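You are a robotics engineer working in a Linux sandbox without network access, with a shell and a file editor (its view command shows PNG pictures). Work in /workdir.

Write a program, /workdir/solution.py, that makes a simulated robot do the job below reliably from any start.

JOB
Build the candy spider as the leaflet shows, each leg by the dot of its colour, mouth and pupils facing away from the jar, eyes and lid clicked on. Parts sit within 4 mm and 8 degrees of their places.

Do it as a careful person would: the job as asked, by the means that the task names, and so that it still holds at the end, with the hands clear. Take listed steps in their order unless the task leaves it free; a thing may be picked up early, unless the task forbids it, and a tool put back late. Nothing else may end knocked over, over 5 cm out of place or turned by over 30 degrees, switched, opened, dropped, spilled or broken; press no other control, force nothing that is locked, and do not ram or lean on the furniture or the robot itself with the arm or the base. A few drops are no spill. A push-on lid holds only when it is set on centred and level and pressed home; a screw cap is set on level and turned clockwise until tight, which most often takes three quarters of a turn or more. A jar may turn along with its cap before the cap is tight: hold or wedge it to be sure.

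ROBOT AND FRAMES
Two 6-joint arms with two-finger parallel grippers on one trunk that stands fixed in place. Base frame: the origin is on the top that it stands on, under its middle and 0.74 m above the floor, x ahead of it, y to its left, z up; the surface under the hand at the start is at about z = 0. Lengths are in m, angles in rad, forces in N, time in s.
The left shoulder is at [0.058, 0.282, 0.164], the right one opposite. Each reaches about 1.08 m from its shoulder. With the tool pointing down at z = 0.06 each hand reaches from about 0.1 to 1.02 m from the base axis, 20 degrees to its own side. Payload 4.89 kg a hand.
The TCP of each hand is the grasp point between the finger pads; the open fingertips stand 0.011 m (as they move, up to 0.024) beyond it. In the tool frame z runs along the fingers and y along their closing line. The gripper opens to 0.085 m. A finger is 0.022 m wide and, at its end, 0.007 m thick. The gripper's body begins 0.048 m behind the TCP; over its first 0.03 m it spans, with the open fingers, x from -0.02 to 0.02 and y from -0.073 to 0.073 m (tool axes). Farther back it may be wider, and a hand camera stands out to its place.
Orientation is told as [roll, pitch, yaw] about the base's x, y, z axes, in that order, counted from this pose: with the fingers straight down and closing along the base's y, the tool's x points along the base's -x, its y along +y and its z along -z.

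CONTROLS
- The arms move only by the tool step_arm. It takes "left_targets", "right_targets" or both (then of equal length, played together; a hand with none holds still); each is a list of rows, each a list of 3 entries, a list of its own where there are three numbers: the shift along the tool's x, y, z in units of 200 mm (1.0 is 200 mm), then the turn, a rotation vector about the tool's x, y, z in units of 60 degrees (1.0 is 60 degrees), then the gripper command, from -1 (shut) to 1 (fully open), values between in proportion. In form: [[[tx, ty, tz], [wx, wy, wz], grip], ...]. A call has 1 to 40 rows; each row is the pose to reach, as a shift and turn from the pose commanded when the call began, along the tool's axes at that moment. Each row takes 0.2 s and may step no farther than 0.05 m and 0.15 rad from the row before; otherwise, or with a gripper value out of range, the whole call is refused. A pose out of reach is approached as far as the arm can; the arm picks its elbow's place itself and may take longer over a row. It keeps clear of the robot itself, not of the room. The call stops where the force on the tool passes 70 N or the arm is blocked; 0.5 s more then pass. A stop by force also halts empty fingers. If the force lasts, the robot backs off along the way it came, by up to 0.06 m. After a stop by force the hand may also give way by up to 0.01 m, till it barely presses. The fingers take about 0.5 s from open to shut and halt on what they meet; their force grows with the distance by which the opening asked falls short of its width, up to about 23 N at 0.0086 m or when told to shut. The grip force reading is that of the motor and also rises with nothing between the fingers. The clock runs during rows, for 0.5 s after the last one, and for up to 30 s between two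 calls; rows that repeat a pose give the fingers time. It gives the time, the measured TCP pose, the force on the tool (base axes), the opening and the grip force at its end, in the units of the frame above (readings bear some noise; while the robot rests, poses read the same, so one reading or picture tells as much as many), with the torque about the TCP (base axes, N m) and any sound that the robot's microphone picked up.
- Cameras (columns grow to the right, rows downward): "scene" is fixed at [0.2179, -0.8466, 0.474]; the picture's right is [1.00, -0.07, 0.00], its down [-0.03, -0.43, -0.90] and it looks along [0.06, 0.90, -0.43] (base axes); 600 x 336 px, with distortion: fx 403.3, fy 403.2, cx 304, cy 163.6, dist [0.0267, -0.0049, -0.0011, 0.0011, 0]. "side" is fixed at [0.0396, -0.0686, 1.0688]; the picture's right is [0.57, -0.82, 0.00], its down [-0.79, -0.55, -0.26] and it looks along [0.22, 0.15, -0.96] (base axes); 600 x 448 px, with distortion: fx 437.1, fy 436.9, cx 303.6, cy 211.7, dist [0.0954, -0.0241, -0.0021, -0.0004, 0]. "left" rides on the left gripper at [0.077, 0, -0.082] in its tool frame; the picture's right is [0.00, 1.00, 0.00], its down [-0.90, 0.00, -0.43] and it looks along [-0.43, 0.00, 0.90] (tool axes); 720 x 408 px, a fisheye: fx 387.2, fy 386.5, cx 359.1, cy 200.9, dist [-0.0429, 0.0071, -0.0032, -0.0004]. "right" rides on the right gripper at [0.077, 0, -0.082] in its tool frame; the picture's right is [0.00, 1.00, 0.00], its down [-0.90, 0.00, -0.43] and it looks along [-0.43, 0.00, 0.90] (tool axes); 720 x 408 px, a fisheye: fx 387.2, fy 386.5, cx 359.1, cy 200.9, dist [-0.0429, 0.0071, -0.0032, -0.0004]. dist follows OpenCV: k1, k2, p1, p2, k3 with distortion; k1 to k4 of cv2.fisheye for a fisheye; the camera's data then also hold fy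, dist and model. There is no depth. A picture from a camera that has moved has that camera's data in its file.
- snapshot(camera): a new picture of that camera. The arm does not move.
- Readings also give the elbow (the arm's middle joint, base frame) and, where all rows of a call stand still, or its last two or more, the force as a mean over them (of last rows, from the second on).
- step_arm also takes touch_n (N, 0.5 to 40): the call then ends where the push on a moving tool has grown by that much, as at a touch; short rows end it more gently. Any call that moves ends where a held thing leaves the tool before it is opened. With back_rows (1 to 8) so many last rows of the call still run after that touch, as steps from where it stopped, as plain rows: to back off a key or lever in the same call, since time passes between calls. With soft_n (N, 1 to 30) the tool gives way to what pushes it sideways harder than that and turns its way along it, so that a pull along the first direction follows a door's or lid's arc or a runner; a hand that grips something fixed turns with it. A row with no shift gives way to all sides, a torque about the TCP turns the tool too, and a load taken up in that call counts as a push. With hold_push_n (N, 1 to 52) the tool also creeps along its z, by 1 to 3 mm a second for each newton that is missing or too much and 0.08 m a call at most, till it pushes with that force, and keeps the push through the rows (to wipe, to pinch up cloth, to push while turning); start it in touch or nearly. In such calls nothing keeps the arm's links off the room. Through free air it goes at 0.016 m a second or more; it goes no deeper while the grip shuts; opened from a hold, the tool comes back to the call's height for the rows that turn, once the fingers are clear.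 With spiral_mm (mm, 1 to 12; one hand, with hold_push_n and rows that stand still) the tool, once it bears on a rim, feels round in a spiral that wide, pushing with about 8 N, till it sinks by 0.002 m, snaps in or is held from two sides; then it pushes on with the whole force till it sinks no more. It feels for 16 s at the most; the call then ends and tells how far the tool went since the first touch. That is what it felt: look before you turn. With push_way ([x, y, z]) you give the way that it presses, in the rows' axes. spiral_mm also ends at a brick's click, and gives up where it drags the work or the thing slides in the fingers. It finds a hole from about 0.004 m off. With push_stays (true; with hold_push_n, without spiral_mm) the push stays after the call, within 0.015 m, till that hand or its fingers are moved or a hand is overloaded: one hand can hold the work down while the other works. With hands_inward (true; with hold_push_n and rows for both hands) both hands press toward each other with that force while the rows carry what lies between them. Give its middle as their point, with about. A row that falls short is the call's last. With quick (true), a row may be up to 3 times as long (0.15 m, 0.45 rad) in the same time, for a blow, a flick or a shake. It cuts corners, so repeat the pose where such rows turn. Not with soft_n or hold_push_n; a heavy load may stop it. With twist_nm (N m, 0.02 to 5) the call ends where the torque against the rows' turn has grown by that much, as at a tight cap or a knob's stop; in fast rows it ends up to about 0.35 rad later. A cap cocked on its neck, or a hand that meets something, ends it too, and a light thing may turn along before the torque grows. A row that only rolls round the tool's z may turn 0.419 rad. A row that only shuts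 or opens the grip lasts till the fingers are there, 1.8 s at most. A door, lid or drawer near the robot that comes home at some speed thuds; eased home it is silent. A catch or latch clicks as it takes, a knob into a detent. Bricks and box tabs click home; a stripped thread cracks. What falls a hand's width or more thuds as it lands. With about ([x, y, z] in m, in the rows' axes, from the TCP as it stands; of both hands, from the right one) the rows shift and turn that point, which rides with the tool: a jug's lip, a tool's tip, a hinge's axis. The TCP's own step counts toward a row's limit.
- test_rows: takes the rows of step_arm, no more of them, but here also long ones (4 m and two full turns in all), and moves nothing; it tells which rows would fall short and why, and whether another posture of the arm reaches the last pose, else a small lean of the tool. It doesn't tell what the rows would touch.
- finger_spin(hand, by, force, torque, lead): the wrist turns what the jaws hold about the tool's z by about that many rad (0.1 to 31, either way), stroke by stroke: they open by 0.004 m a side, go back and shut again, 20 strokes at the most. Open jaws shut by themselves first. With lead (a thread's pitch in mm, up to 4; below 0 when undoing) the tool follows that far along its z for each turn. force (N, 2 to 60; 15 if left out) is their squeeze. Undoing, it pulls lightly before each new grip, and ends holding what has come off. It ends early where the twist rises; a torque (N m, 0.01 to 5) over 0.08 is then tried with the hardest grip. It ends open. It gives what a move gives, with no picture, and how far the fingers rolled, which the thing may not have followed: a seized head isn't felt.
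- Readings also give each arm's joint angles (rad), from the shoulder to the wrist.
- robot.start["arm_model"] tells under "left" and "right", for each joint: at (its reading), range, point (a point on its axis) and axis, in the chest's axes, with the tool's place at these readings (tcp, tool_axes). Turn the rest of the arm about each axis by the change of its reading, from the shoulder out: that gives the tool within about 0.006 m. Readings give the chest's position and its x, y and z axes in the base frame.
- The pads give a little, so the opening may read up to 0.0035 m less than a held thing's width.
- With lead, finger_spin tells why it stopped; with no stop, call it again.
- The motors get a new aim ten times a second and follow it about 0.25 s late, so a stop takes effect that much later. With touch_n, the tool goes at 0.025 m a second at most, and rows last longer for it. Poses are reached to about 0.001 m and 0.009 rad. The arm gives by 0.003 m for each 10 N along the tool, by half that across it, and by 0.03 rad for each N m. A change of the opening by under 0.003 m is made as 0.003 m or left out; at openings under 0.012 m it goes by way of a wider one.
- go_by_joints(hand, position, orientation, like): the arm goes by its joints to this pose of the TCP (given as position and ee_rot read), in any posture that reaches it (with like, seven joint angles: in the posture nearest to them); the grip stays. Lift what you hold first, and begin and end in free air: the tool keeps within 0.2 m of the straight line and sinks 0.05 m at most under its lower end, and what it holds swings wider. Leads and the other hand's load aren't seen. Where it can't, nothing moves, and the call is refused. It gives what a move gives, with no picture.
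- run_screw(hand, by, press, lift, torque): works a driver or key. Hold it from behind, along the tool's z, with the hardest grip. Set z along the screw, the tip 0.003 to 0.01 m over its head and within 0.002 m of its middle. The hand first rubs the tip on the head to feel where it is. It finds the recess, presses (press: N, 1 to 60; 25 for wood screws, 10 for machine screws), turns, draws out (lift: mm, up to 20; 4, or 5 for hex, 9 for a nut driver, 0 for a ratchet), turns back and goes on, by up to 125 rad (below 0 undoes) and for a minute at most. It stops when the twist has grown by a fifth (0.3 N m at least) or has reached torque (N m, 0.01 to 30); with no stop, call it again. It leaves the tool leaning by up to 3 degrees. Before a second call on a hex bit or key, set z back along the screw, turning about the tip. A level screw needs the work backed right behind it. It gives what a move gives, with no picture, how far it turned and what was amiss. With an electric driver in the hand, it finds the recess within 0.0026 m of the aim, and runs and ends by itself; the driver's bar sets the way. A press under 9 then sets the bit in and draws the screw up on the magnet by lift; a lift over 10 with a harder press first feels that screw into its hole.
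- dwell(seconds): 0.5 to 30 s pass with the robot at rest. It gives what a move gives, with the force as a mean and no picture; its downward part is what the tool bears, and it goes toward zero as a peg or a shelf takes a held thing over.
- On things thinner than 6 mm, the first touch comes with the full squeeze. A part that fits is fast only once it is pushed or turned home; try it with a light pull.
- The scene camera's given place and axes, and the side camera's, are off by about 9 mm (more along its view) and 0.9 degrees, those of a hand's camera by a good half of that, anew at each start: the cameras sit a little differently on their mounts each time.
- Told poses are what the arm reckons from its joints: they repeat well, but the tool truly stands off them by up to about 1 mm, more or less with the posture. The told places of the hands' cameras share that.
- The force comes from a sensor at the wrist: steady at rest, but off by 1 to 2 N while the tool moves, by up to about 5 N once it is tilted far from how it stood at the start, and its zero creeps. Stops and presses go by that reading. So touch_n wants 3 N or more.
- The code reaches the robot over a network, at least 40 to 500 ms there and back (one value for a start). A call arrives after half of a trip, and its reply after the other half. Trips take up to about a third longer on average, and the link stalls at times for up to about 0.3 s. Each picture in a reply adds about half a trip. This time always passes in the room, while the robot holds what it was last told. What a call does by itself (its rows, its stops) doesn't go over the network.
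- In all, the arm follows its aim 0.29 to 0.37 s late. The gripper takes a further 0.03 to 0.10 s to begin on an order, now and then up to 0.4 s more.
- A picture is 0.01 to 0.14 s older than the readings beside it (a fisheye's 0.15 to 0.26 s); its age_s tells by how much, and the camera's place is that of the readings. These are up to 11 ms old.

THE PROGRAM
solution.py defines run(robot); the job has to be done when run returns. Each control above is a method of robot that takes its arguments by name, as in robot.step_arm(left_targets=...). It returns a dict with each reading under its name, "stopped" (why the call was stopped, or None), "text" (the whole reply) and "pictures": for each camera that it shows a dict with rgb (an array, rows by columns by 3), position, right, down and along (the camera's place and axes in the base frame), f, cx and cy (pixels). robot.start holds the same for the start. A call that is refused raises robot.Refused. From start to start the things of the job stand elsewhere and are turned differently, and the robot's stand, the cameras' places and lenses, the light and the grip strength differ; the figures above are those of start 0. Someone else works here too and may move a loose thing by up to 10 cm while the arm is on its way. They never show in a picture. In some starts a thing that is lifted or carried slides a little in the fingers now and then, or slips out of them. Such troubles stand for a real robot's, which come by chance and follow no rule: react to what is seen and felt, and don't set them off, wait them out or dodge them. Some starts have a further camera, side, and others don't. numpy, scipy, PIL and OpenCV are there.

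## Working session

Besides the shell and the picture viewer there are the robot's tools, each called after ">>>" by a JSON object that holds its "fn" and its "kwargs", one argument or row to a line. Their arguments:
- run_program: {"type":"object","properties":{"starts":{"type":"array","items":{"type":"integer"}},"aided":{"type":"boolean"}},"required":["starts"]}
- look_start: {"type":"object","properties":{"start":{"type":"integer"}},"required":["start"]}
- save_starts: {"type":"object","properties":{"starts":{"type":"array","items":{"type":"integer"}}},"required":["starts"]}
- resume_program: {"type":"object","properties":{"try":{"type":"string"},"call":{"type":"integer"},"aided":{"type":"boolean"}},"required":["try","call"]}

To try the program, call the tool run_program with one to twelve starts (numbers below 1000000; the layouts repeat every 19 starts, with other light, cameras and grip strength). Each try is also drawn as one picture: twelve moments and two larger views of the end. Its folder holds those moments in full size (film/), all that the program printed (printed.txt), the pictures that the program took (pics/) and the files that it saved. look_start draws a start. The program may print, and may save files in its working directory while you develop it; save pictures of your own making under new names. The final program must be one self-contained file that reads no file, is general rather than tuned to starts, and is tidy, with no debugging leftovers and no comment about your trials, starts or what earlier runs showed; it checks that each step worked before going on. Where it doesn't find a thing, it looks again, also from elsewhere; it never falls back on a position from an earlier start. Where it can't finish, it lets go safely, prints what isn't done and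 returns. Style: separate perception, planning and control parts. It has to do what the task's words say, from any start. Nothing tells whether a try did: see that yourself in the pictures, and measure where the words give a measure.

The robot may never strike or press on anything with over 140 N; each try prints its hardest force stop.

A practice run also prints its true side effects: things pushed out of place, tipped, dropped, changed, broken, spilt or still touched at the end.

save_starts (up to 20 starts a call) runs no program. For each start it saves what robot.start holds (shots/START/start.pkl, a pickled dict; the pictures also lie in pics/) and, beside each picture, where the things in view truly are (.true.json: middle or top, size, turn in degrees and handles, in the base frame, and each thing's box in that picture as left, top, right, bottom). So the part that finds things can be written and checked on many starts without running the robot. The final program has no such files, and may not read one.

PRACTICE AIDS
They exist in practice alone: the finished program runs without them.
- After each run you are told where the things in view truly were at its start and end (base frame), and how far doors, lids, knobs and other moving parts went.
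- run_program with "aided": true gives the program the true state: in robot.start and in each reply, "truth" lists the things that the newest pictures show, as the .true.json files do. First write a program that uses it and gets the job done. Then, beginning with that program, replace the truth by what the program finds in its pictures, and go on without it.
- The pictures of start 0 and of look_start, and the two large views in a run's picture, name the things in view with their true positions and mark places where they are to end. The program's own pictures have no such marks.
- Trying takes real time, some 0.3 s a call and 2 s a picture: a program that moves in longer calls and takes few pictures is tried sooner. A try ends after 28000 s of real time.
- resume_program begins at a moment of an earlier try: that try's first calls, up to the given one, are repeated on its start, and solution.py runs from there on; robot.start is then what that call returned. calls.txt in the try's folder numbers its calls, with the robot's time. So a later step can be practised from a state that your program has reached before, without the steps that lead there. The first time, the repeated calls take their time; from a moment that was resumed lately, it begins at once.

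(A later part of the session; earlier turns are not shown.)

```bash
cd /workdir && cat src/6_*.py
```

```text
# ----------------------------------------------------------------------------------------------
# The job
# ----------------------------------------------------------------------------------------------

ATTEMPTS = 10
NUDGES = np.array([(0, 0), (1.5, 0), (-1.5, 0), (0, 1.3), (0, -1.3), (3, 0), (-3, 0), (1.5, 1.3), (-1.5, -1.3)]) * MM


class Scout:
    """Moves the hands about, and keeps the scene up to date from their pictures."""

    def __init__(self, scene, planner, hands):
        self.scene, self.planner, self.hands = scene, planner, hands
        self.body = Thing(BODY, np.eye(4))

    def go(self, hand, tool):
        """Bring a hand to a pose through free air, if need be with the other hand out of the way."""
        path = self.planner.route(hand, tool)
        if path is None and not hand.other.load and self.park(hand.other):
            path = self.planner.route(hand, tool)
        if path is None:
            raise Setback(f'no free way for the {hand.side} hand')
        hand.follow(path)

    def park(self, hand):
        """Take a hand to its side of the table; true if it has moved."""
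        parking = self.planner.parking(hand)
        path = self.planner.route(hand, parking) if gap(hand.tool, parking)[0] > 0.01 else None
        if path:
            hand.follow(path)
        return bool(path)

    def pictures(self, hand, poses, count=99):
        """Views from the first count of the poses that the hand can get to."""
        views = []
        for tool in poses:
            path = self.planner.route(hand, tool)
            if path is None:
                continue
            try:
                hand.follow(path)
            except OutOfReach:
                continue
            hand.set_opening(OPEN)
            views.append(hand.look())
            if len(views) == count:
                break
        return views

    def overview(self, attempt):
        views = []
        for hand in self.hands:
            if not hand.load:
                if not hand.other.load:
                    self.park(hand.other)
                views += self.pictures(hand, self.planner.overview_poses(hand, attempt))
        return views

    def find_body(self):
        """Look the table over till the body is found; gives the views taken."""
        views = []
        for attempt in range(3):
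            views += self.overview(attempt)
            if self.hands[0].camera.balance is None:
                balance_colours(views)
            fits = [locate(BODY, place, 0.04, nearest(views, place, 1), [], [BOARD_TOP])
                    for place in sightings(BODY.cue, views, [])[:3]]
            if fits and max(fit.support for fit in fits) > 0.75 * BODY.proof:
                self.scene.move(self.body, max(fits, key=lambda fit: fit.support).pose)
                return views
        raise BodyLost('the body is not to be seen')

    def first_look(self):
        """Find the body, calibrate the cameras on it, and note the other parts; gives the dots' colours."""
        views = self.find_body()
        self.scene.things.append(self.body)
        self.scene.board = pose(None, self.body.pose[:3, 3] * (1, 1, 0))
        for hand in self.hands[::-1]:
            self.park(hand.other)
            close = self.pictures(hand, self.planner.calibration_poses(hand, self.body.pose[:3, 3]))
            found = calibrate(hand.camera, close, self.body.pose)
            if found is None:
                raise Setback(f"the {hand.side} camera doesn't show the body's dots")
            self.body.pose = found
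        self.scene.board = shifted(self.body.pose, -Z * self.body.pose[2, 3])
        for stand in (self.scene.board @ stand for stand in LEG_STANDS):
            self.scene.things.append(Thing(leg_in_stand(stand, nearest(views, stand[:3, 3], 3)), stand, sure=True))
        for kind in (JAR, LID, HEAD, EYE, EYE):
            self.scene.things += itertools.islice(self.candidates(kind, views), 1)
        return dot_colours(self.body.pose, close)

    def candidates(self, kind, views):
        """Yield parts of a kind that the views seem to show, apart from those known."""
        solids = self.scene.solids()
        for place in sightings(kind.cue, views, solids)[:5]:
            fit = locate(kind, place, kind.cue.spread, nearest(views, place, 3), solids, [self.scene.floor(place)])
            if fit.support > 0.75 * kind.proof:
                yield Thing(kind, fit.pose)

    def close_views(self, thing, count, liking=None):
        """Views of a part from several sides, by the hand on its side where that can get there."""
        views = []
        for hand in sorted(self.hands, key=lambda hand: -SIDES[hand.side] * thing.middle[1]):
            if len(views) < count and not hand.load:
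                if not hand.other.load:
                    self.park(hand.other)
                poses = self.planner.viewpoints(hand, thing, 0.125 + 1.1 * thing.kind.model.radius, liking)
                views += self.pictures(hand, poses, count - len(views))
        return views

    def survey(self, thing):
        """Measure a loose part's pose from close by, following it if it has moved a little; false if it isn't there."""
        kind = thing.kind
        for _ in range(3):
            expected, solids = thing.middle, self.scene.solids([thing])
            views = self.close_views(thing, 4 if kind is EYE else 3)
            if not views:
                return False
            raised = tilt_of(thing.pose) < 0.5 and thing.pose[2, 3] > 0.024
            fit = locate(kind, expected, 0.008, views, solids, self.scene.floors(expected), thing.pose if raised else None)
            for place in [place for place in sightings(kind.cue, views, solids) if norm(place - expected) < 0.14][:2]:
                if norm((apply(fit.pose, kind.model.middle) - place)[:2]) > kind.cue.spread or fit.support < 1.2 * kind.proof:
                    other = locate(kind, place, kind.cue.spread, views, solids, self.scene.floors(place))
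                    fit = max(fit, other, key=lambda fit: fit.merit)
            thing.pose = fit.pose
            if fit.support < 0.75 * kind.proof or norm(thing.middle - expected) < 0.03:
                break
        thing.sure = fit.support > kind.proof
        return thing.sure

    def search(self, kind):
        """Look the table over for one more part of a kind; gives it, or None."""
        for attempt in range(3):
            for thing in self.candidates(kind, self.overview(attempt)):
                self.scene.things.append(thing)
                if self.survey(thing):
                    return thing
                self.scene.forget(thing)
        return None

    def find(self, kind, near):
        """A loose part of a kind, well measured: a known one, those that lie first, or else one that a search turns up."""
        known = [thing for thing in self.scene.things if thing.kind is kind and thing.base is None]
        for thing in sorted(known, key=lambda thing: (tilt_of(thing.pose) < 0.5, norm(thing.middle - near))):
            if thing.sure or self.survey(thing):
                return thing
            self.scene.forget(thing)
        thing = self.search(kind)
        if thing is None:
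            raise Missing(f'no {kind.name} is to be found')
        return thing

    def follow_up(self, thing):
        """Find where a part has fallen."""
        place, lying = thing.middle * (1, 1, 0) + Z * thing.kind.cue.height, rot(X * np.pi / 2)
        thing.pose = pose(lying, place - lying @ thing.kind.model.middle)
        if not self.survey(thing):
            self.scene.forget(thing)
            self.search(thing.kind)

    def confirm(self, hand, thing):
        """Check from the approach pose that a part is still there; a leg's place is corrected too."""
        fit = fit_edges(thing.kind.model, thing.pose, [hand.look()], self.scene.solids([thing]), level_slack(2 * MM, 0.005))
        if fit.support < 0.7 * thing.kind.proof or gap(fit.pose, thing.pose)[0] > 4 * MM:
            raise Setback(f'the {thing.kind.name} is no longer where it was')
        if not thing.kind.stands:
            thing.pose = fit.pose

    def track(self, views, slot):
        """Measure the body in views of the spider, and the head too if the slot sits on that."""
        fit = register(views, self.body.pose, self.scene.solids([self.body]))
        if fit.support < BODY.proof:
            raise BodyLost('the body is no longer where it was')
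        self.scene.move(self.body, fit.pose)
        if slot.base.kind is HEAD:
            head = slot.base.thing
            fit = refit_seated(HEAD, slot.base.pose, views, self.scene.solids([head]))
            if fit.support > 0.75 * HEAD.proof:
                self.scene.move(head, fit.pose)

    def measure_hold(self, hand, views):
        """Find how the held part lies in the fingers."""
        load, thing = hand.load, hand.load.thing
        fit = refit_held(thing.kind, load.grip, hand.tool, views, self.scene.solids([thing]))
        if fit.support < 0.6 * thing.kind.proof:
            raise Setback(f"the {thing.kind.name} doesn't lie in the fingers as it should")
        thing.pose, load.hold = fit.pose, inv(hand.tool) @ fit.pose
        distance, angle = gap(load.hold, inv(load.grip.tool))
        if distance > 6 * MM or angle > 0.12:
            load.grip = replace(load.grip, tool=inv(load.hold), play=0.03)


def nearest(views, place, count):
    """The views that show place from nearest by."""
    showing = [view for view in views if view.shows(view.project(place), 20)] or views
    return sorted(showing, key=lambda view: norm(view.pose[:3, 3] - place))[:count]


def misfit(thing, frame):
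    """Distance and angle by which a part is off a pose; a round part may have any turn."""
    distance = norm(thing.middle - apply(frame, thing.kind.model.middle))
    return distance, tilt_of(inv(frame) @ thing.pose) if thing.kind.model.round else gap(thing.pose, frame)[1]


class Builder:
    """Fills the spider's slots one by one, and checks each."""

    def __init__(self, robot):
        self.hands = left, right = [Hand(robot, side) for side in SIDES]
        left.other, right.other = right, left
        self.scene = Scene()
        self.planner = Planner(self.scene, self.hands)
        self.scout = Scout(self.scene, self.planner, self.hands)
        self.slots, self.setback = [], None

    def build(self):
        try:
            self.slots = leaflet_steps(self.scout.body, self.scout.first_look())
        except Setback as setback:
            print(f'Nothing is built: {setback}.')
        for slot in self.slots:
            if slot.base.thing:
                self.persist(slot)
        self.finish()

    def persist(self, slot):
        """Try for a slot till it is filled, or there is no more hope."""
        for _ in range(ATTEMPTS):
            try:
                self.recover()
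                self.fill(slot)
            except Setback as setback:
                print(f'{slot.name}: {setback}')
                self.setback = setback
            if slot.thing or isinstance(self.setback, Missing):
                return

    def fill(self, slot):
        """Put a part into a slot, or else turn one so that it can go there next time."""
        thing = self.scout.find(slot.kind, slot.pose[:3, 3])
        move = self.planner.to_seat(thing, slot)
        if move:
            self.pick(move, thing)
        elif slot.kind.stands:
            move = self.planner.to_rest(thing)
            self.pick(move, thing)
            self.put_down(move)
            return
        else:
            lift, move = self.planner.handover(thing, slot) or (None, None)
            self.pick(lift, thing)
            self.hand_over(lift, move, thing)
        clicks = sum(hand.clicks for hand in self.hands)
        seat = inv(slot.base.thing.pose) @ move.goal
        self.insert(move.hand, slot, seat)
        upright = levelled(move.hand.tool @ pose(DOWN))[:3, :3] @ DOWN
        self.inspect(move.hand, slot, thing)
        if slot.kind.clicks:
            self.click_on(move.hand, thing, upright, clicks)
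        slot.thing, thing.base, thing.pose = thing, slot.base.thing, slot.pose

    def pick(self, move, thing):
        thing.sure = False
        if move is None:
            raise Setback(f'there is no way to take the {thing.kind.name}')
        hand, tool = move.hand, thing.pose @ move.grip.tool
        self.planner.failed.append((hand, move.grip))
        self.scout.park(hand.other)
        self.scout.go(hand, shifted(tool, -APPROACH * tool[:3, 2]))
        hand.set_opening(move.opening)
        self.scout.confirm(hand, thing)
        hand.grasp(thing, move.grip)
        hand.shift(Z * (thing.kind.stroke + 0.012))
        self.planner.failed.pop()

    def hand_over(self, lift, move, thing):
        giver, taker = lift.hand, move.hand
        self.scout.go(giver, lift.goal @ inv(giver.load.hold))
        taker.set_opening(move.opening)
        for _ in range(2):
            tool = thing.pose @ move.grip.tool
            self.scout.go(taker, shifted(tool, -APPROACH * tool[:3, 2]))
            self.scout.measure_hold(giver, [taker.look(), giver.look()])
        taker.grasp(thing, move.grip)
        giver.release()
        self.scout.park(giver)

    def put_down(self, move):
        """Set the held part on the board, by touch."""
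        hand, thing = move.hand, move.hand.load.thing
        self.scout.go(hand, shifted(move.goal, 0.02 * Z) @ inv(hand.load.hold))
        hand.lower(move.goal[2, 3] - 0.004, 3.5)
        hand.release()
        if not thing.kind.stands:
            hand.dropped = thing

    def insert(self, hand, slot, seat):
        """Carry the held part to its seat, line it up by sight, lower it by touch and let go."""
        thing, base = hand.load.thing, slot.base.thing
        self.scout.go(hand, shifted(self.planner.hover(slot.kind, base.pose @ seat), 4 * MM * Z) @ inv(hand.load.hold))
        self.scout.pictures(hand.other, self.planner.observer_poses(hand), 1)
        for nudge in NUDGES:
            self.align(hand, slot, shifted(seat, base.pose[:3, :3].T @ (hand.tool[:3, :2] @ nudge * (X + Y))))
            hand.lower((base.pose @ seat)[2, 3] - 0.5 * MM, slot.kind.push)
            self.measure(hand, slot)
            distance, angle = misfit(thing, base.pose @ seat)
            if (thing.pose - base.pose @ seat)[2, 3] < 3 * MM + 1.5 * MM * slot.kind.clicks and distance < 6 * MM and angle < 0.12:
                hand.release()
                return
            hand.shift(Z * (self.planner.hover(slot.kind, base.pose @ seat) - thing.pose)[2, 3])
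        raise Setback("the part doesn't go in")

    def align(self, hand, slot, seat):
        """Bring the held part to just above its seat."""
        thing = hand.load.thing
        for _ in range(4):
            self.measure(hand, slot)
            goal = slot.base.thing.pose @ seat
            hover = self.planner.hover(slot.kind, goal)
            distance, angle = norm((thing.pose - hover)[:2, 3]), misfit(thing, hover)[1]
            if distance > 0.008 or angle > 0.1:
                if not self.planner.can_handle(hand, thing, Grip(inv(hand.load.hold), 0), goal, hand.width + RELEASE, 0):
                    raise Setback('the part has slid too far in the fingers')
                self.scout.go(hand, hover @ inv(hand.load.hold))
            hand.line_up(hover)
            if distance < 2 * MM and angle < 0.035:
                return

    def measure(self, hand, slot):
        views = [hand.look(), hand.other.look()]
        self.scout.track(views, slot)
        self.scout.measure_hold(hand, views)

    def inspect(self, hand, slot, thing):
        """Check that a part sits in its slot; an eye is seen from the front, for its pupil."""
        if slot.kind is EYE:
            views = self.scout.close_views(thing, 3, lambda way: 1.4 * way @ (slot.pose[:3, 0] + Z))
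        else:
            views = [hand.look(), hand.other.look()]
        self.scout.track(views, slot)
        solids = self.scene.solids([thing])
        if slot.kind is EYE:
            fit = locate(EYE, thing.middle, 3 * MM, views, solids, [slot.pose[2, 3]])
        else:
            fit = refit_seated(slot.kind, slot.pose, views, solids)
        thing.pose = fit.pose
        distance, angle = misfit(thing, slot.pose)
        if fit.support < 0.7 * slot.kind.proof or distance > 3.5 * MM or angle > slot.kind.leeway:
            raise Setback("the part doesn't sit in its place")

    def click_on(self, hand, thing, axes, clicks):
        """Press a seated part home with the fingertips; clicks is how many had been heard before it was set on."""
        top = apply(thing.pose, thing.kind.model.outline[:, 2].max() * Z)
        self.scout.park(hand.other)
        self.scout.go(hand, pose(axes, top + Z * (fingertip(0.0) + 0.025)))
        hand.set_opening(0.0)
        for force in (24, 36):
            hand.press(top[2], force)
            if sum(hand.clicks for hand in self.hands) > clicks:
                return
        raise Setback("the part doesn't click")

    def recover(self):
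        """After a setback: get the hands clear, put down what they hold, and find what has moved."""
        setback, self.setback = self.setback, None
        for hand in self.hands:
            if isinstance(setback, Mishap) and hand.tool[2, 3] < 0.2 and not hand.load:
                hand.shift(0.03 * Z, touch_n=15)
        for hand in self.hands:
            if hand.load:
                if not hand.other.load:
                    self.scout.park(hand.other)
                hand.shift(0.03 * Z, touch_n=15)
        if isinstance(setback, BodyLost):
            self.scout.find_body()
        for hand in self.hands:
            if hand.load:
                self.let_go(hand)
        for hand in self.hands:
            if hand.dropped:
                thing, hand.dropped = hand.dropped, None
                self.scout.follow_up(thing)

    def let_go(self, hand):
        """Put the held part down: in a free spot, or else on whatever is beneath it."""
        thing, move = hand.load.thing, self.planner.to_rest(hand.load.thing, hand)
        if move and self.planner.route(hand, shifted(move.goal, 0.02 * Z) @ inv(hand.load.hold)):
            self.put_down(move)
        else:
            hand.lower(thing.pose[2, 3] - thing.lowest, 3.5)
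            hand.release()
            hand.dropped = thing

    def finish(self):
        """Leave the hands empty and clear, and tell what isn't done."""
        for hand in self.hands:
            try:
                if hand.load:
                    hand.shift(0.03 * Z, touch_n=15)
                    self.let_go(hand)
                self.scout.park(hand)
            except Setback as setback:
                print(f'{hand.side} hand: {setback}')
        undone = [slot.name for slot in self.slots if slot.thing is None]
        if undone:
            print('Not done: ' + ', '.join(undone) + '.')


def run(robot):
    Builder(robot).build()
```

```bash
cd /workdir && cat src/5_*.py
```

```text
# ----------------------------------------------------------------------------------------------
# Control
# ----------------------------------------------------------------------------------------------


class Setback(Exception):
    """A step didn't go as planned; it may be tried again."""


class Mishap(Setback):
    """Something fell or was bumped, so that the scene may have changed."""


class OutOfReach(Setback):
    """The arm fell short of its aim."""


class Missing(Setback):
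    """A search didn't turn up the part."""


class BodyLost(Setback):
    """The body isn't where it was last seen."""


@dataclass(eq=False)
class Load:
    """A held part, its grip, and its pose in the tool frame as last measured."""
    thing: Thing
    grip: Grip
    hold: np.ndarray


class Hand:
    """One arm with its gripper and camera. tool is the pose as read, aim the pose as commanded."""

    def __init__(self, robot, side):
        self.robot, self.side = robot, side
        self.camera, self.other, self.load, self.dropped = Camera(), None, None, None
        self.clicks = 0
        self.read(robot.start)
        self.aim, self.opening = self.tool, min(self.width, OPEN)

    def read(self, reply):
        axes = Rotation.from_euler('xyz', reply[self.side + '_ee_rot']).as_matrix() @ DOWN
        self.tool = pose(axes, reply[self.side + '_position'])
        self.width = max(reply[self.side + '_grip_width'], 0.0)
        if self.load:
            self.load.thing.pose = self.tool @ self.load.hold
            if self.width < self.load.grip.width / 2:
                self.dropped, self.load = self.load.thing, None

    def reckon(self, goal, stopped):
        """Keep track of the commanded pose, which each reading tells only to about 0.5 mm."""
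        if stopped:
            along = unit((goal - self.aim)[:3, 3])
            goal = shifted(goal, along * (along @ (self.tool - goal)[:3, 3]))
        miss = untwist(inv(goal) @ self.tool)
        if norm(miss[:3]) < 2 * MM and norm(miss[3:]) < 0.014:
            miss *= np.repeat([0.25, 0.2 * (gap(self.aim, goal)[1] > 0.05)], 3)
        self.aim = goal @ twist(miss)

    def send(self, poses, **options):
        """One call of step_arm; true if it ended early."""
        steps = [untwist(inv(self.aim) @ tool) for tool in poses]
        grip = float(2 * self.opening / OPEN - 1)
        rows = [[(step[:3] / 0.2).tolist(), (step[3:] / (np.pi / 3)).tolist(), grip] for step in steps]
        loads = [hand for hand in (self, self.other) if hand.load]
        reply = self.robot.step_arm(**{self.side + '_targets': rows}, **options)
        self.read(reply)
        self.other.read(reply)
        self.reckon(poses[-1], reply['stopped'] is not None)
        self.clicks += any('snap' in line or 'click' in line for line in reply['text'].splitlines() if 'heard' in line)
        for hand in loads:
            if not hand.load:
                raise Mishap(f'the {hand.dropped.kind.name} left the fingers')
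        if 'out of reach' in reply['text']:
            raise OutOfReach(f'the {self.side} hand fell short of its aim')
        return reply['stopped'] is not None

    def follow(self, poses, stride=0.045, **options):
        """Move through poses; true if a touch ended the move."""
        poses = list(poses)
        while poses:
            rows, last = [], self.aim
            while poses and len(rows) < 39 and gap(self.aim, last)[1] < 2.7:
                step = untwist(inv(last) @ poses[0])
                count = int(max(norm(step[:3]) / stride, norm(step[3:]) / 0.135)) + 1
                last = poses.pop(0) if count == 1 else last @ twist(step / count)
                rows.append(last)
            if self.send(rows + rows[-1:], **options):
                if 'touch_n' not in options:
                    raise Mishap(f'the {self.side} hand was stopped on its way')
                return True
        return False

    def shift(self, by, stride=0.008, **options):
        return self.follow([shifted(self.aim, by)], stride, **options)

    def set_opening(self, opening):
        if abs(opening - self.opening) > MM:
            self.opening = opening
            self.send([self.aim] * 2)

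    def back_off(self):
        self.shift(-APPROACH * self.aim[:3, 2], 0.012)

    def grasp(self, thing, grip):
        """From the approach pose, close the fingers on a part."""
        tool, opening = thing.pose @ grip.tool, self.opening
        if self.follow([shifted(tool, -0.8 * APPROACH * tool[:3, 2]), tool], 0.005, touch_n=5):
            if gap(self.tool, tool)[0] > 2.5 * MM:
                self.back_off()
                raise Setback(f'the fingers met something on their way to the {thing.kind.name}')
            grip = replace(grip, tool=inv(thing.pose) @ self.aim)
        self.set_opening(0.0)
        if abs(self.width - grip.width) > 4 * MM:
            self.set_opening(opening)
            self.back_off()
            raise Setback(f'the fingers did not close on the {thing.kind.name}')
        self.load = Load(thing, grip, inv(grip.tool))

    def line_up(self, frame):
        """Bring the held part to a nearby pose, with most care for the end that leads into the seat."""
        thing, tool = self.load.thing, frame @ inv(self.load.hold)
        if gap(self.tool, tool)[1] > 0.012:
            self.follow([tool], 0.008)
        tip = thing.kind.model.outline[:, 2].min() * Z
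        place = self.tool[:3, 3] + apply(frame, tip) - apply(thing.pose, tip)
        self.follow([pose(self.aim[:3, :3], place)], 0.008)

    def lower(self, height, push):
        """Lower the held part's origin to a height, or till it takes a force of push."""
        self.shift(Z * (height - self.load.thing.pose[2, 3]), 2 * MM, touch_n=push)

    def release(self):
        self.load = None
        self.set_opening(min(self.width + RELEASE, OPEN))
        self.back_off()

    def press(self, top, force):
        """Press down with the shut fingers on what lies beneath them at the height top."""
        start = self.aim
        self.shift(Z * (top + fingertip(0.0) + 3 * MM - start[2, 3]), 0.005, touch_n=5)
        self.shift(-0.018 * Z, 1.5 * MM, touch_n=force)
        self.follow([start], 0.008)

    def look(self):
        picture = self.robot.snapshot(camera=self.side)['pictures'][self.side]
        grippers = [(gripper_model(round(hand.width / MM), hand is self), hand.tool) for hand in (self, self.other)]
        return View(picture, self.camera, self.tool, grippers)
```

```bash
cd /workdir && sed -n 1,300p src/3_*.py
```

```text
# ----------------------------------------------------------------------------------------------
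# Perception
# ----------------------------------------------------------------------------------------------

NOMINAL_MOUNT = pose(rot([-0.3485, -0.3488, 1.5432]), [0.0769, 0.0, -0.0814])
UPRIGHT_BONUS = 0.04
PICTURE_SLACK = 1.0, 1.0, 0.4
DOUBT = 0.6
ROBOT_FEET = [(0.0, 0.0), (0.06, 0.42), (0.06, -0.42)]


@dataclass(eq=False)
class Thing:
    """A part: its pose, the part that it is seated on, and whether the pose is good enough to grasp by."""
    kind: Kind
    pose: np.ndarray
    base: 'Thing' = None
    sure: bool = False

    @property
    def middle(self):
        return apply(self.pose, self.kind.model.middle)

    @property
    def lowest(self):
        return apply(self.pose, self.kind.model.outline)[:, 2].min()


class Scene:
    """What is known to be where."""

    def __init__(self):
        self.things = []
        self.board = None

    def move(self, thing, frame):
        """Give a part a new pose; what is seated on it goes along."""
        for other in self.things:
            if other.base is thing:
                self.move(other, frame @ inv(thing.pose) @ other.pose)
        thing.pose = frame

    def forget(self, thing):
        for other in [other for other in self.things if other.base is thing]:
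            self.forget(other)
        self.things.remove(thing)

    def lacks(self, kind):
        return kind.count - sum(thing.kind is kind for thing in self.things)

    def solids(self, skip=()):
        """(model, pose) of every part and fixture."""
        found = [(thing.kind.model, thing.pose) for thing in self.things if thing not in skip]
        if self.board is not None:
            found += [(model, self.board) for model in STANDS + [LEAFLET]]
        return found

    @property
    def wall(self):
        """The x at which the table ends, at the wall behind the leaflet."""
        return 0.39 + (0.3 if self.board is None else self.board[0, 3])

    def floor(self, points, margin=0.0):
        """Height of the board or the table under points."""
        if self.board is None:
            return np.full(np.shape(points)[:-1], BOARD_TOP)
        local = apply(inv(self.board), points)
        return BOARD_TOP * ((abs(local[..., 0] - 0.02) < 0.16 + margin) & (abs(local[..., 1]) < 0.43 + margin))

    def floors(self, place):
        """The heights on which a part near place might rest."""
        return sorted({float(self.floor(place, margin)) for margin in (-0.015, 0.015)})


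class Camera:
    """A hand's fisheye camera: its place on the tool and its colour balance."""

    def __init__(self):
        self.mount = NOMINAL_MOUNT.copy()
        self.balance = None


class View:
    """One picture of a hand camera, with the grippers as they stood in it."""

    def __init__(self, picture, camera, tool, grippers):
        self.rgb, self.camera, self.tool, self.grippers = picture['rgb'], camera, tool, grippers
        self.focal = np.array([picture['f'], picture['fy']])
        self.centre = np.array([picture['cx'], picture['cy']])
        self.bend = np.r_[np.asarray(picture['dist'])[::-1], 1.0]
        self.size = np.array(self.rgb.shape[1::-1])
        self.maps = {}

    @property
    def pose(self):
        return self.tool @ self.camera.mount

    def project(self, points, frame=None):
        """Pixels of points in the base frame, seen from this view's pose or from frame."""
        local = apply(inv(self.pose if frame is None else frame), points)
        off_axis = norm(local[..., :2]) + 1e-12
        angle = np.arctan2(off_axis, local[..., 2])
        scale = angle * np.polyval(self.bend, np.minimum(angle, 1.3) ** 2) / off_axis
        return local[..., :2] * scale[..., None] * self.focal + self.centre

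    def rays(self, pixels):
        flat = (pixels - self.centre) / self.focal
        bent = angle = norm(flat) + 1e-12
        for _ in range(6):
            angle = bent / np.polyval(self.bend, angle ** 2)
        local = np.concatenate([flat * (np.sin(angle) / bent)[..., None], np.cos(angle)[..., None]], -1)
        return local @ self.pose[:3, :3].T

    def shows(self, pixels, border=2):
        return ((pixels > border) & (pixels < self.size - 1 - border)).all(-1)

    def image(self):
        """The picture, smoothed and scaled so that the lit board is about 1 in each channel."""
        image = cv2.GaussianBlur(self.rgb.astype(np.float32), (0, 0), 0.7) / self.camera.balance
        return image / np.percentile(image[:300:4, ::4].mean(2), 75).astype(np.float32)

    def likeness(self, colour):
        """For each pixel, from 0 to 1, how well it passes for the colour."""
        if colour not in self.maps:
            self.maps[colour] = self.classify(colour).astype(np.float32)
        return self.maps[colour]

    def classify(self, colour):
        red, green, blue = np.log(self.image + 0.06).transpose(2, 0, 1)
        warm, cold, light = red - green, blue - green, self.image.max(2)
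        if colour == PURPLE:
            return ramp(cold, 0.22, 0.42) * ramp(warm, 0.0, 0.1)
        if colour == ORANGE:
            return ramp(warm + 0.5 * cold, 0.15, 0.27) * ramp(cold, 0.04, -0.06) * ramp(light, 0.2, 0.35)
        if colour == RED:
            return ramp(warm, 0.45, 0.7) * ramp(cold, 0.3, 0.15) * ramp(cold, -0.25, -0.1)
        if colour == DARK:
            grey = ramp(np.hypot(warm, cold - 0.1), 0.36, 0.22)
            return ramp(self.image[..., 0] - np.clip(cold, 0, 0.25), 0.56, 0.34) * grey
        if colour == GREEN:
            return ramp(-warm, 0.04, 0.12) * ramp(-cold, 0.0, 0.08) * ramp(light, 0.25, 0.4)
        if colour == CANDY:
            return self.gaudiness(warm, cold)
        if colour in (GLASS, WHITE):
            return np.full_like(light, 0.5)
        if colour == GLINT:
            return closed(self.likeness(DARK), 15) - self.likeness(DARK)
        if colour == WEB:
            return ramp(cv2.GaussianBlur(self.likeness(GLINT), (0, 0), 3), 0.05, 0.25)
        return ramp(light / (closed(light, 33) + 0.01), 0.85, 0.6)

    def prominence(self, colour):
        """A map in which parts of the colour stand out from the table and the board."""
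        if colour == WHITE:
            red, green, blue = self.image.transpose(2, 0, 1) + 0.01
            return 2 * blue * ramp(green / red, 0.75, 0.9) * ramp(green / blue, 0.6, 0.75)
        if colour == GREEN:
            return np.minimum(6 * cv2.GaussianBlur(self.likeness(GREEN), (0, 0), 5), 1)
        return closed(self.likeness(colour), 7)

    def gaudiness(self, warm, cold):
        """Where the hues round a pixel spread in every direction, as they do among the sweets."""
        size = 0.005 * self.focal[0] / max(self.pose[2, 3] - 0.04, 0.15)

        def mean(values):
            return cv2.GaussianBlur(values, (0, 0), size)

        warm, cold = warm * (self.image.max(2) > 0.3), cold * (self.image.max(2) > 0.3)
        a, b = mean(warm * warm) - mean(warm) ** 2, mean(cold * cold) - mean(cold) ** 2
        c = mean(warm * cold) - mean(warm) * mean(cold)
        spread = np.sqrt(np.maximum((a + b) / 2 - np.hypot((a - b) / 2, c), 0))
        return cv2.erode(closed(ramp(spread, 0.02, 0.045), 3 * size), disc(1.5 * size))

    def reaches(self, rays, distances, solids):
        """Whether each ray gets as far as its distance without meeting a gripper or one of the solids."""
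        origin, free = self.pose[:3, 3], np.ones(len(rays), bool)
        for model, frame in self.grippers + list(solids):
            near = free & (norm(np.cross(rays, apply(frame, model.middle) - origin)) < model.radius)
            if near.any():
                free[near] = model.depths(apply(inv(frame), origin), rays[near] @ frame[:3, :3]).min(1) > distances[near]
        return free

    def uncovered(self, solids):
        """1 for the pixels that show neither a gripper nor any of the solids, else 0."""
        mask = np.ones(self.rgb.shape[:2], np.uint8)
        for model, frame in self.grippers + list(solids):
            for corners in model.corners:
                points = apply(frame, corners)
                if len(points) <= 8:
                    points = np.vstack([points, ((points[:, None] + points) / 2).reshape(-1, 3)])
                points = points[unit(points - self.pose[:3, 3]) @ self.pose[:3, 2] > 0.25]
                if len(points) > 2:
                    cv2.fillConvexPoly(mask, cv2.convexHull(self.project(points).round().astype(np.int32)), 0)
        return cv2.erode(mask, np.ones((5, 5), np.uint8), borderValue=0).astype(np.float32)


def disc(size):
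    return cv2.getStructuringElement(cv2.MORPH_ELLIPSE, (int(size) | 1,) * 2)


def closed(image, size):
    """The image with its dark specks and lines, up to size, filled in."""
    return cv2.morphologyEx(image, cv2.MORPH_CLOSE, disc(size))


def sample(image, pixels):
    """Values of an image at an array of pixels (rows by columns by 2)."""
    return cv2.remap(image, pixels.astype(np.float32), None, cv2.INTER_LINEAR, borderMode=cv2.BORDER_REPLICATE)


def table_grid(x, y, z, step):
    """Points of a level rectangle, rows along x and columns along y."""
    return np.stack(np.meshgrid(np.arange(*x, step), np.arange(*y, step), [z], indexing='ij'), -1)[:, :, 0]


def balance_colours(views):
    """Take the board, which fills the middle of the table, as each camera's grey."""
    grid = table_grid((0.22, 0.48), (-0.3, 0.3), BOARD_TOP, 0.01)
    for camera in {view.camera for view in views}:
        seen = [(view.rgb, view.project(grid)) for view in views if view.camera is camera]
        colours = np.vstack([sample(rgb, pixels)[views[0].shows(pixels)] for rgb, pixels in seen]).astype(np.float32)
        colours = colours[(colours.mean(1) > np.percentile(colours.mean(1), 40)) & (colours.max(1) < 253)]
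        camera.balance = np.median(colours / colours.mean(1, keepdims=True), axis=0)


def sightings(cue, views, solids):
    """Places where the pictures show the cue's patch, the clearest first."""
    grid = table_grid((0.0, 0.7), (-0.66, 0.64), cue.height, cue.radius / 4)
    total, weight = np.zeros((2,) + grid.shape[:2])
    for view in views:
        pixels, distance = view.project(grid), norm(grid - view.pose[:3, 3])
        image = cv2.GaussianBlur(view.prominence(cue.colour), (0, 0), 1.5)
        size = (cue.radius * view.focal[0] / distance)[..., None]
        inner, outer = (np.sort([sample(image, pixels + size * scale * heading(azimuth)[:2]) for azimuth in circle(10)], 0)
                        for scale in (0.55, 1.5))
        seen = view.shows(pixels) * (sample(cv2.blur(view.uncovered(solids), (15, 15)), pixels) * 0.35 / distance) ** 4
        total += seen * (inner[3:7].mean(0) - outer[-3])
        weight += seen
    score = cv2.GaussianBlur(total / (weight + 0.15), (0, 0), 1)
    for foot in ROBOT_FEET:
        score[norm(grid[..., :2] - foot) < 0.085] = 0
    peaks = (score == cv2.dilate(score, np.ones((9, 9), np.uint8))) & (score > 0.12)
    return list(grid[peaks][np.argsort(-score[peaks])])


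class ColourScore:
    """Rates many poses of a model at once by how much of it lies on pixels of the right colours."""

    def __init__(self, model, views, solids):
        self.model, self.views = model, views
        self.points, self.colours, shown = model.spots
        shares = {colour: shown[:, self.colours == colour].sum() / shown.sum() for colour in set(self.colours)}
        self.shown = shown / np.sqrt([shares[colour] for colour in self.colours])
        self.shown /= self.shown.sum(1).mean()
        self.masks = [view.uncovered(solids) for view in views]
        self.maps = [{colour: (2 * cv2.GaussianBlur(view.likeness(colour), (0, 0), 1.0) - 1) * mask for colour in shares}
                     for view, mask in zip(views, self.masks)]

    def __call__(self, poses):
        points = self.points @ poses[:, :3, :3].transpose(0, 2, 1) + poses[:, None, :3, 3]
        total = np.zeros(len(poses))
        for view, maps in zip(self.views, self.maps):
            sight = np.einsum('hji,hj->hi', poses[:, :3, :3], view.pose[:3, 3] - points.mean(1))
            weights, pixels = self.shown[(sight @ SIGHTS.T).argmax(1)], view.project(points)
            for colour, image in maps.items():
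                own = self.colours == colour
                total += (weights[:, own] * sample(image, pixels[:, own])).sum(1)
        return total / len(self.views)


class ShadeScore:
    """Rates turns of an eye at middle by how much of its light and dark the pupil, the glint and the hole explain."""

    MARKS = ((unit(np.array([11, 0, 0.5])), 0.61, -1.5), (unit(np.array([11, -1.9, 2.4])), 0.14, 1.3), (-Z, 0.34, -0.6))

    def __init__(self, model, views, solids, middle):
        self.model, self.seen = model, []
        for view in views:
            normals = spread_directions(1500)
            normals = normals[normals @ unit(view.pose[:3, 3] - middle) > 0.35]
            pixels, sight = view.project(middle + 0.011 * normals), middle + 0.012 * normals - view.pose[:3, 3]
            free = view.shows(pixels) & view.reaches(unit(sight), norm(sight), solids)
            if free.sum() > 20:
                self.seen.append((normals[free], sample(np.log(view.image.mean(2) + 0.05), pixels[None, free])[0]))

    def __call__(self, poses):
        gain, total = np.zeros(len(poses)), 1.0
        for normals, shade in self.seen:
            marks = sum(depth * ramp(poses[:, :3, :3] @ way @ normals.T, np.cos(size + 0.05), np.cos(size - 0.05))
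                        for way, size, depth in self.MARKS)
            smooth = np.linalg.qr(np.column_stack([np.ones(len(normals)), normals]))[0]
            shade, marks = shade - shade @ smooth @ smooth.T, marks - marks @ smooth @ smooth.T
            gain += 2 * marks @ shade - (marks ** 2).sum(1)
            total += shade @ shade
        return gain / total


def jostled(poses, middle, shift, turn, random):
    """Each of the poses, moved at random about the model's middle by about shift and turn (per axis)."""
```

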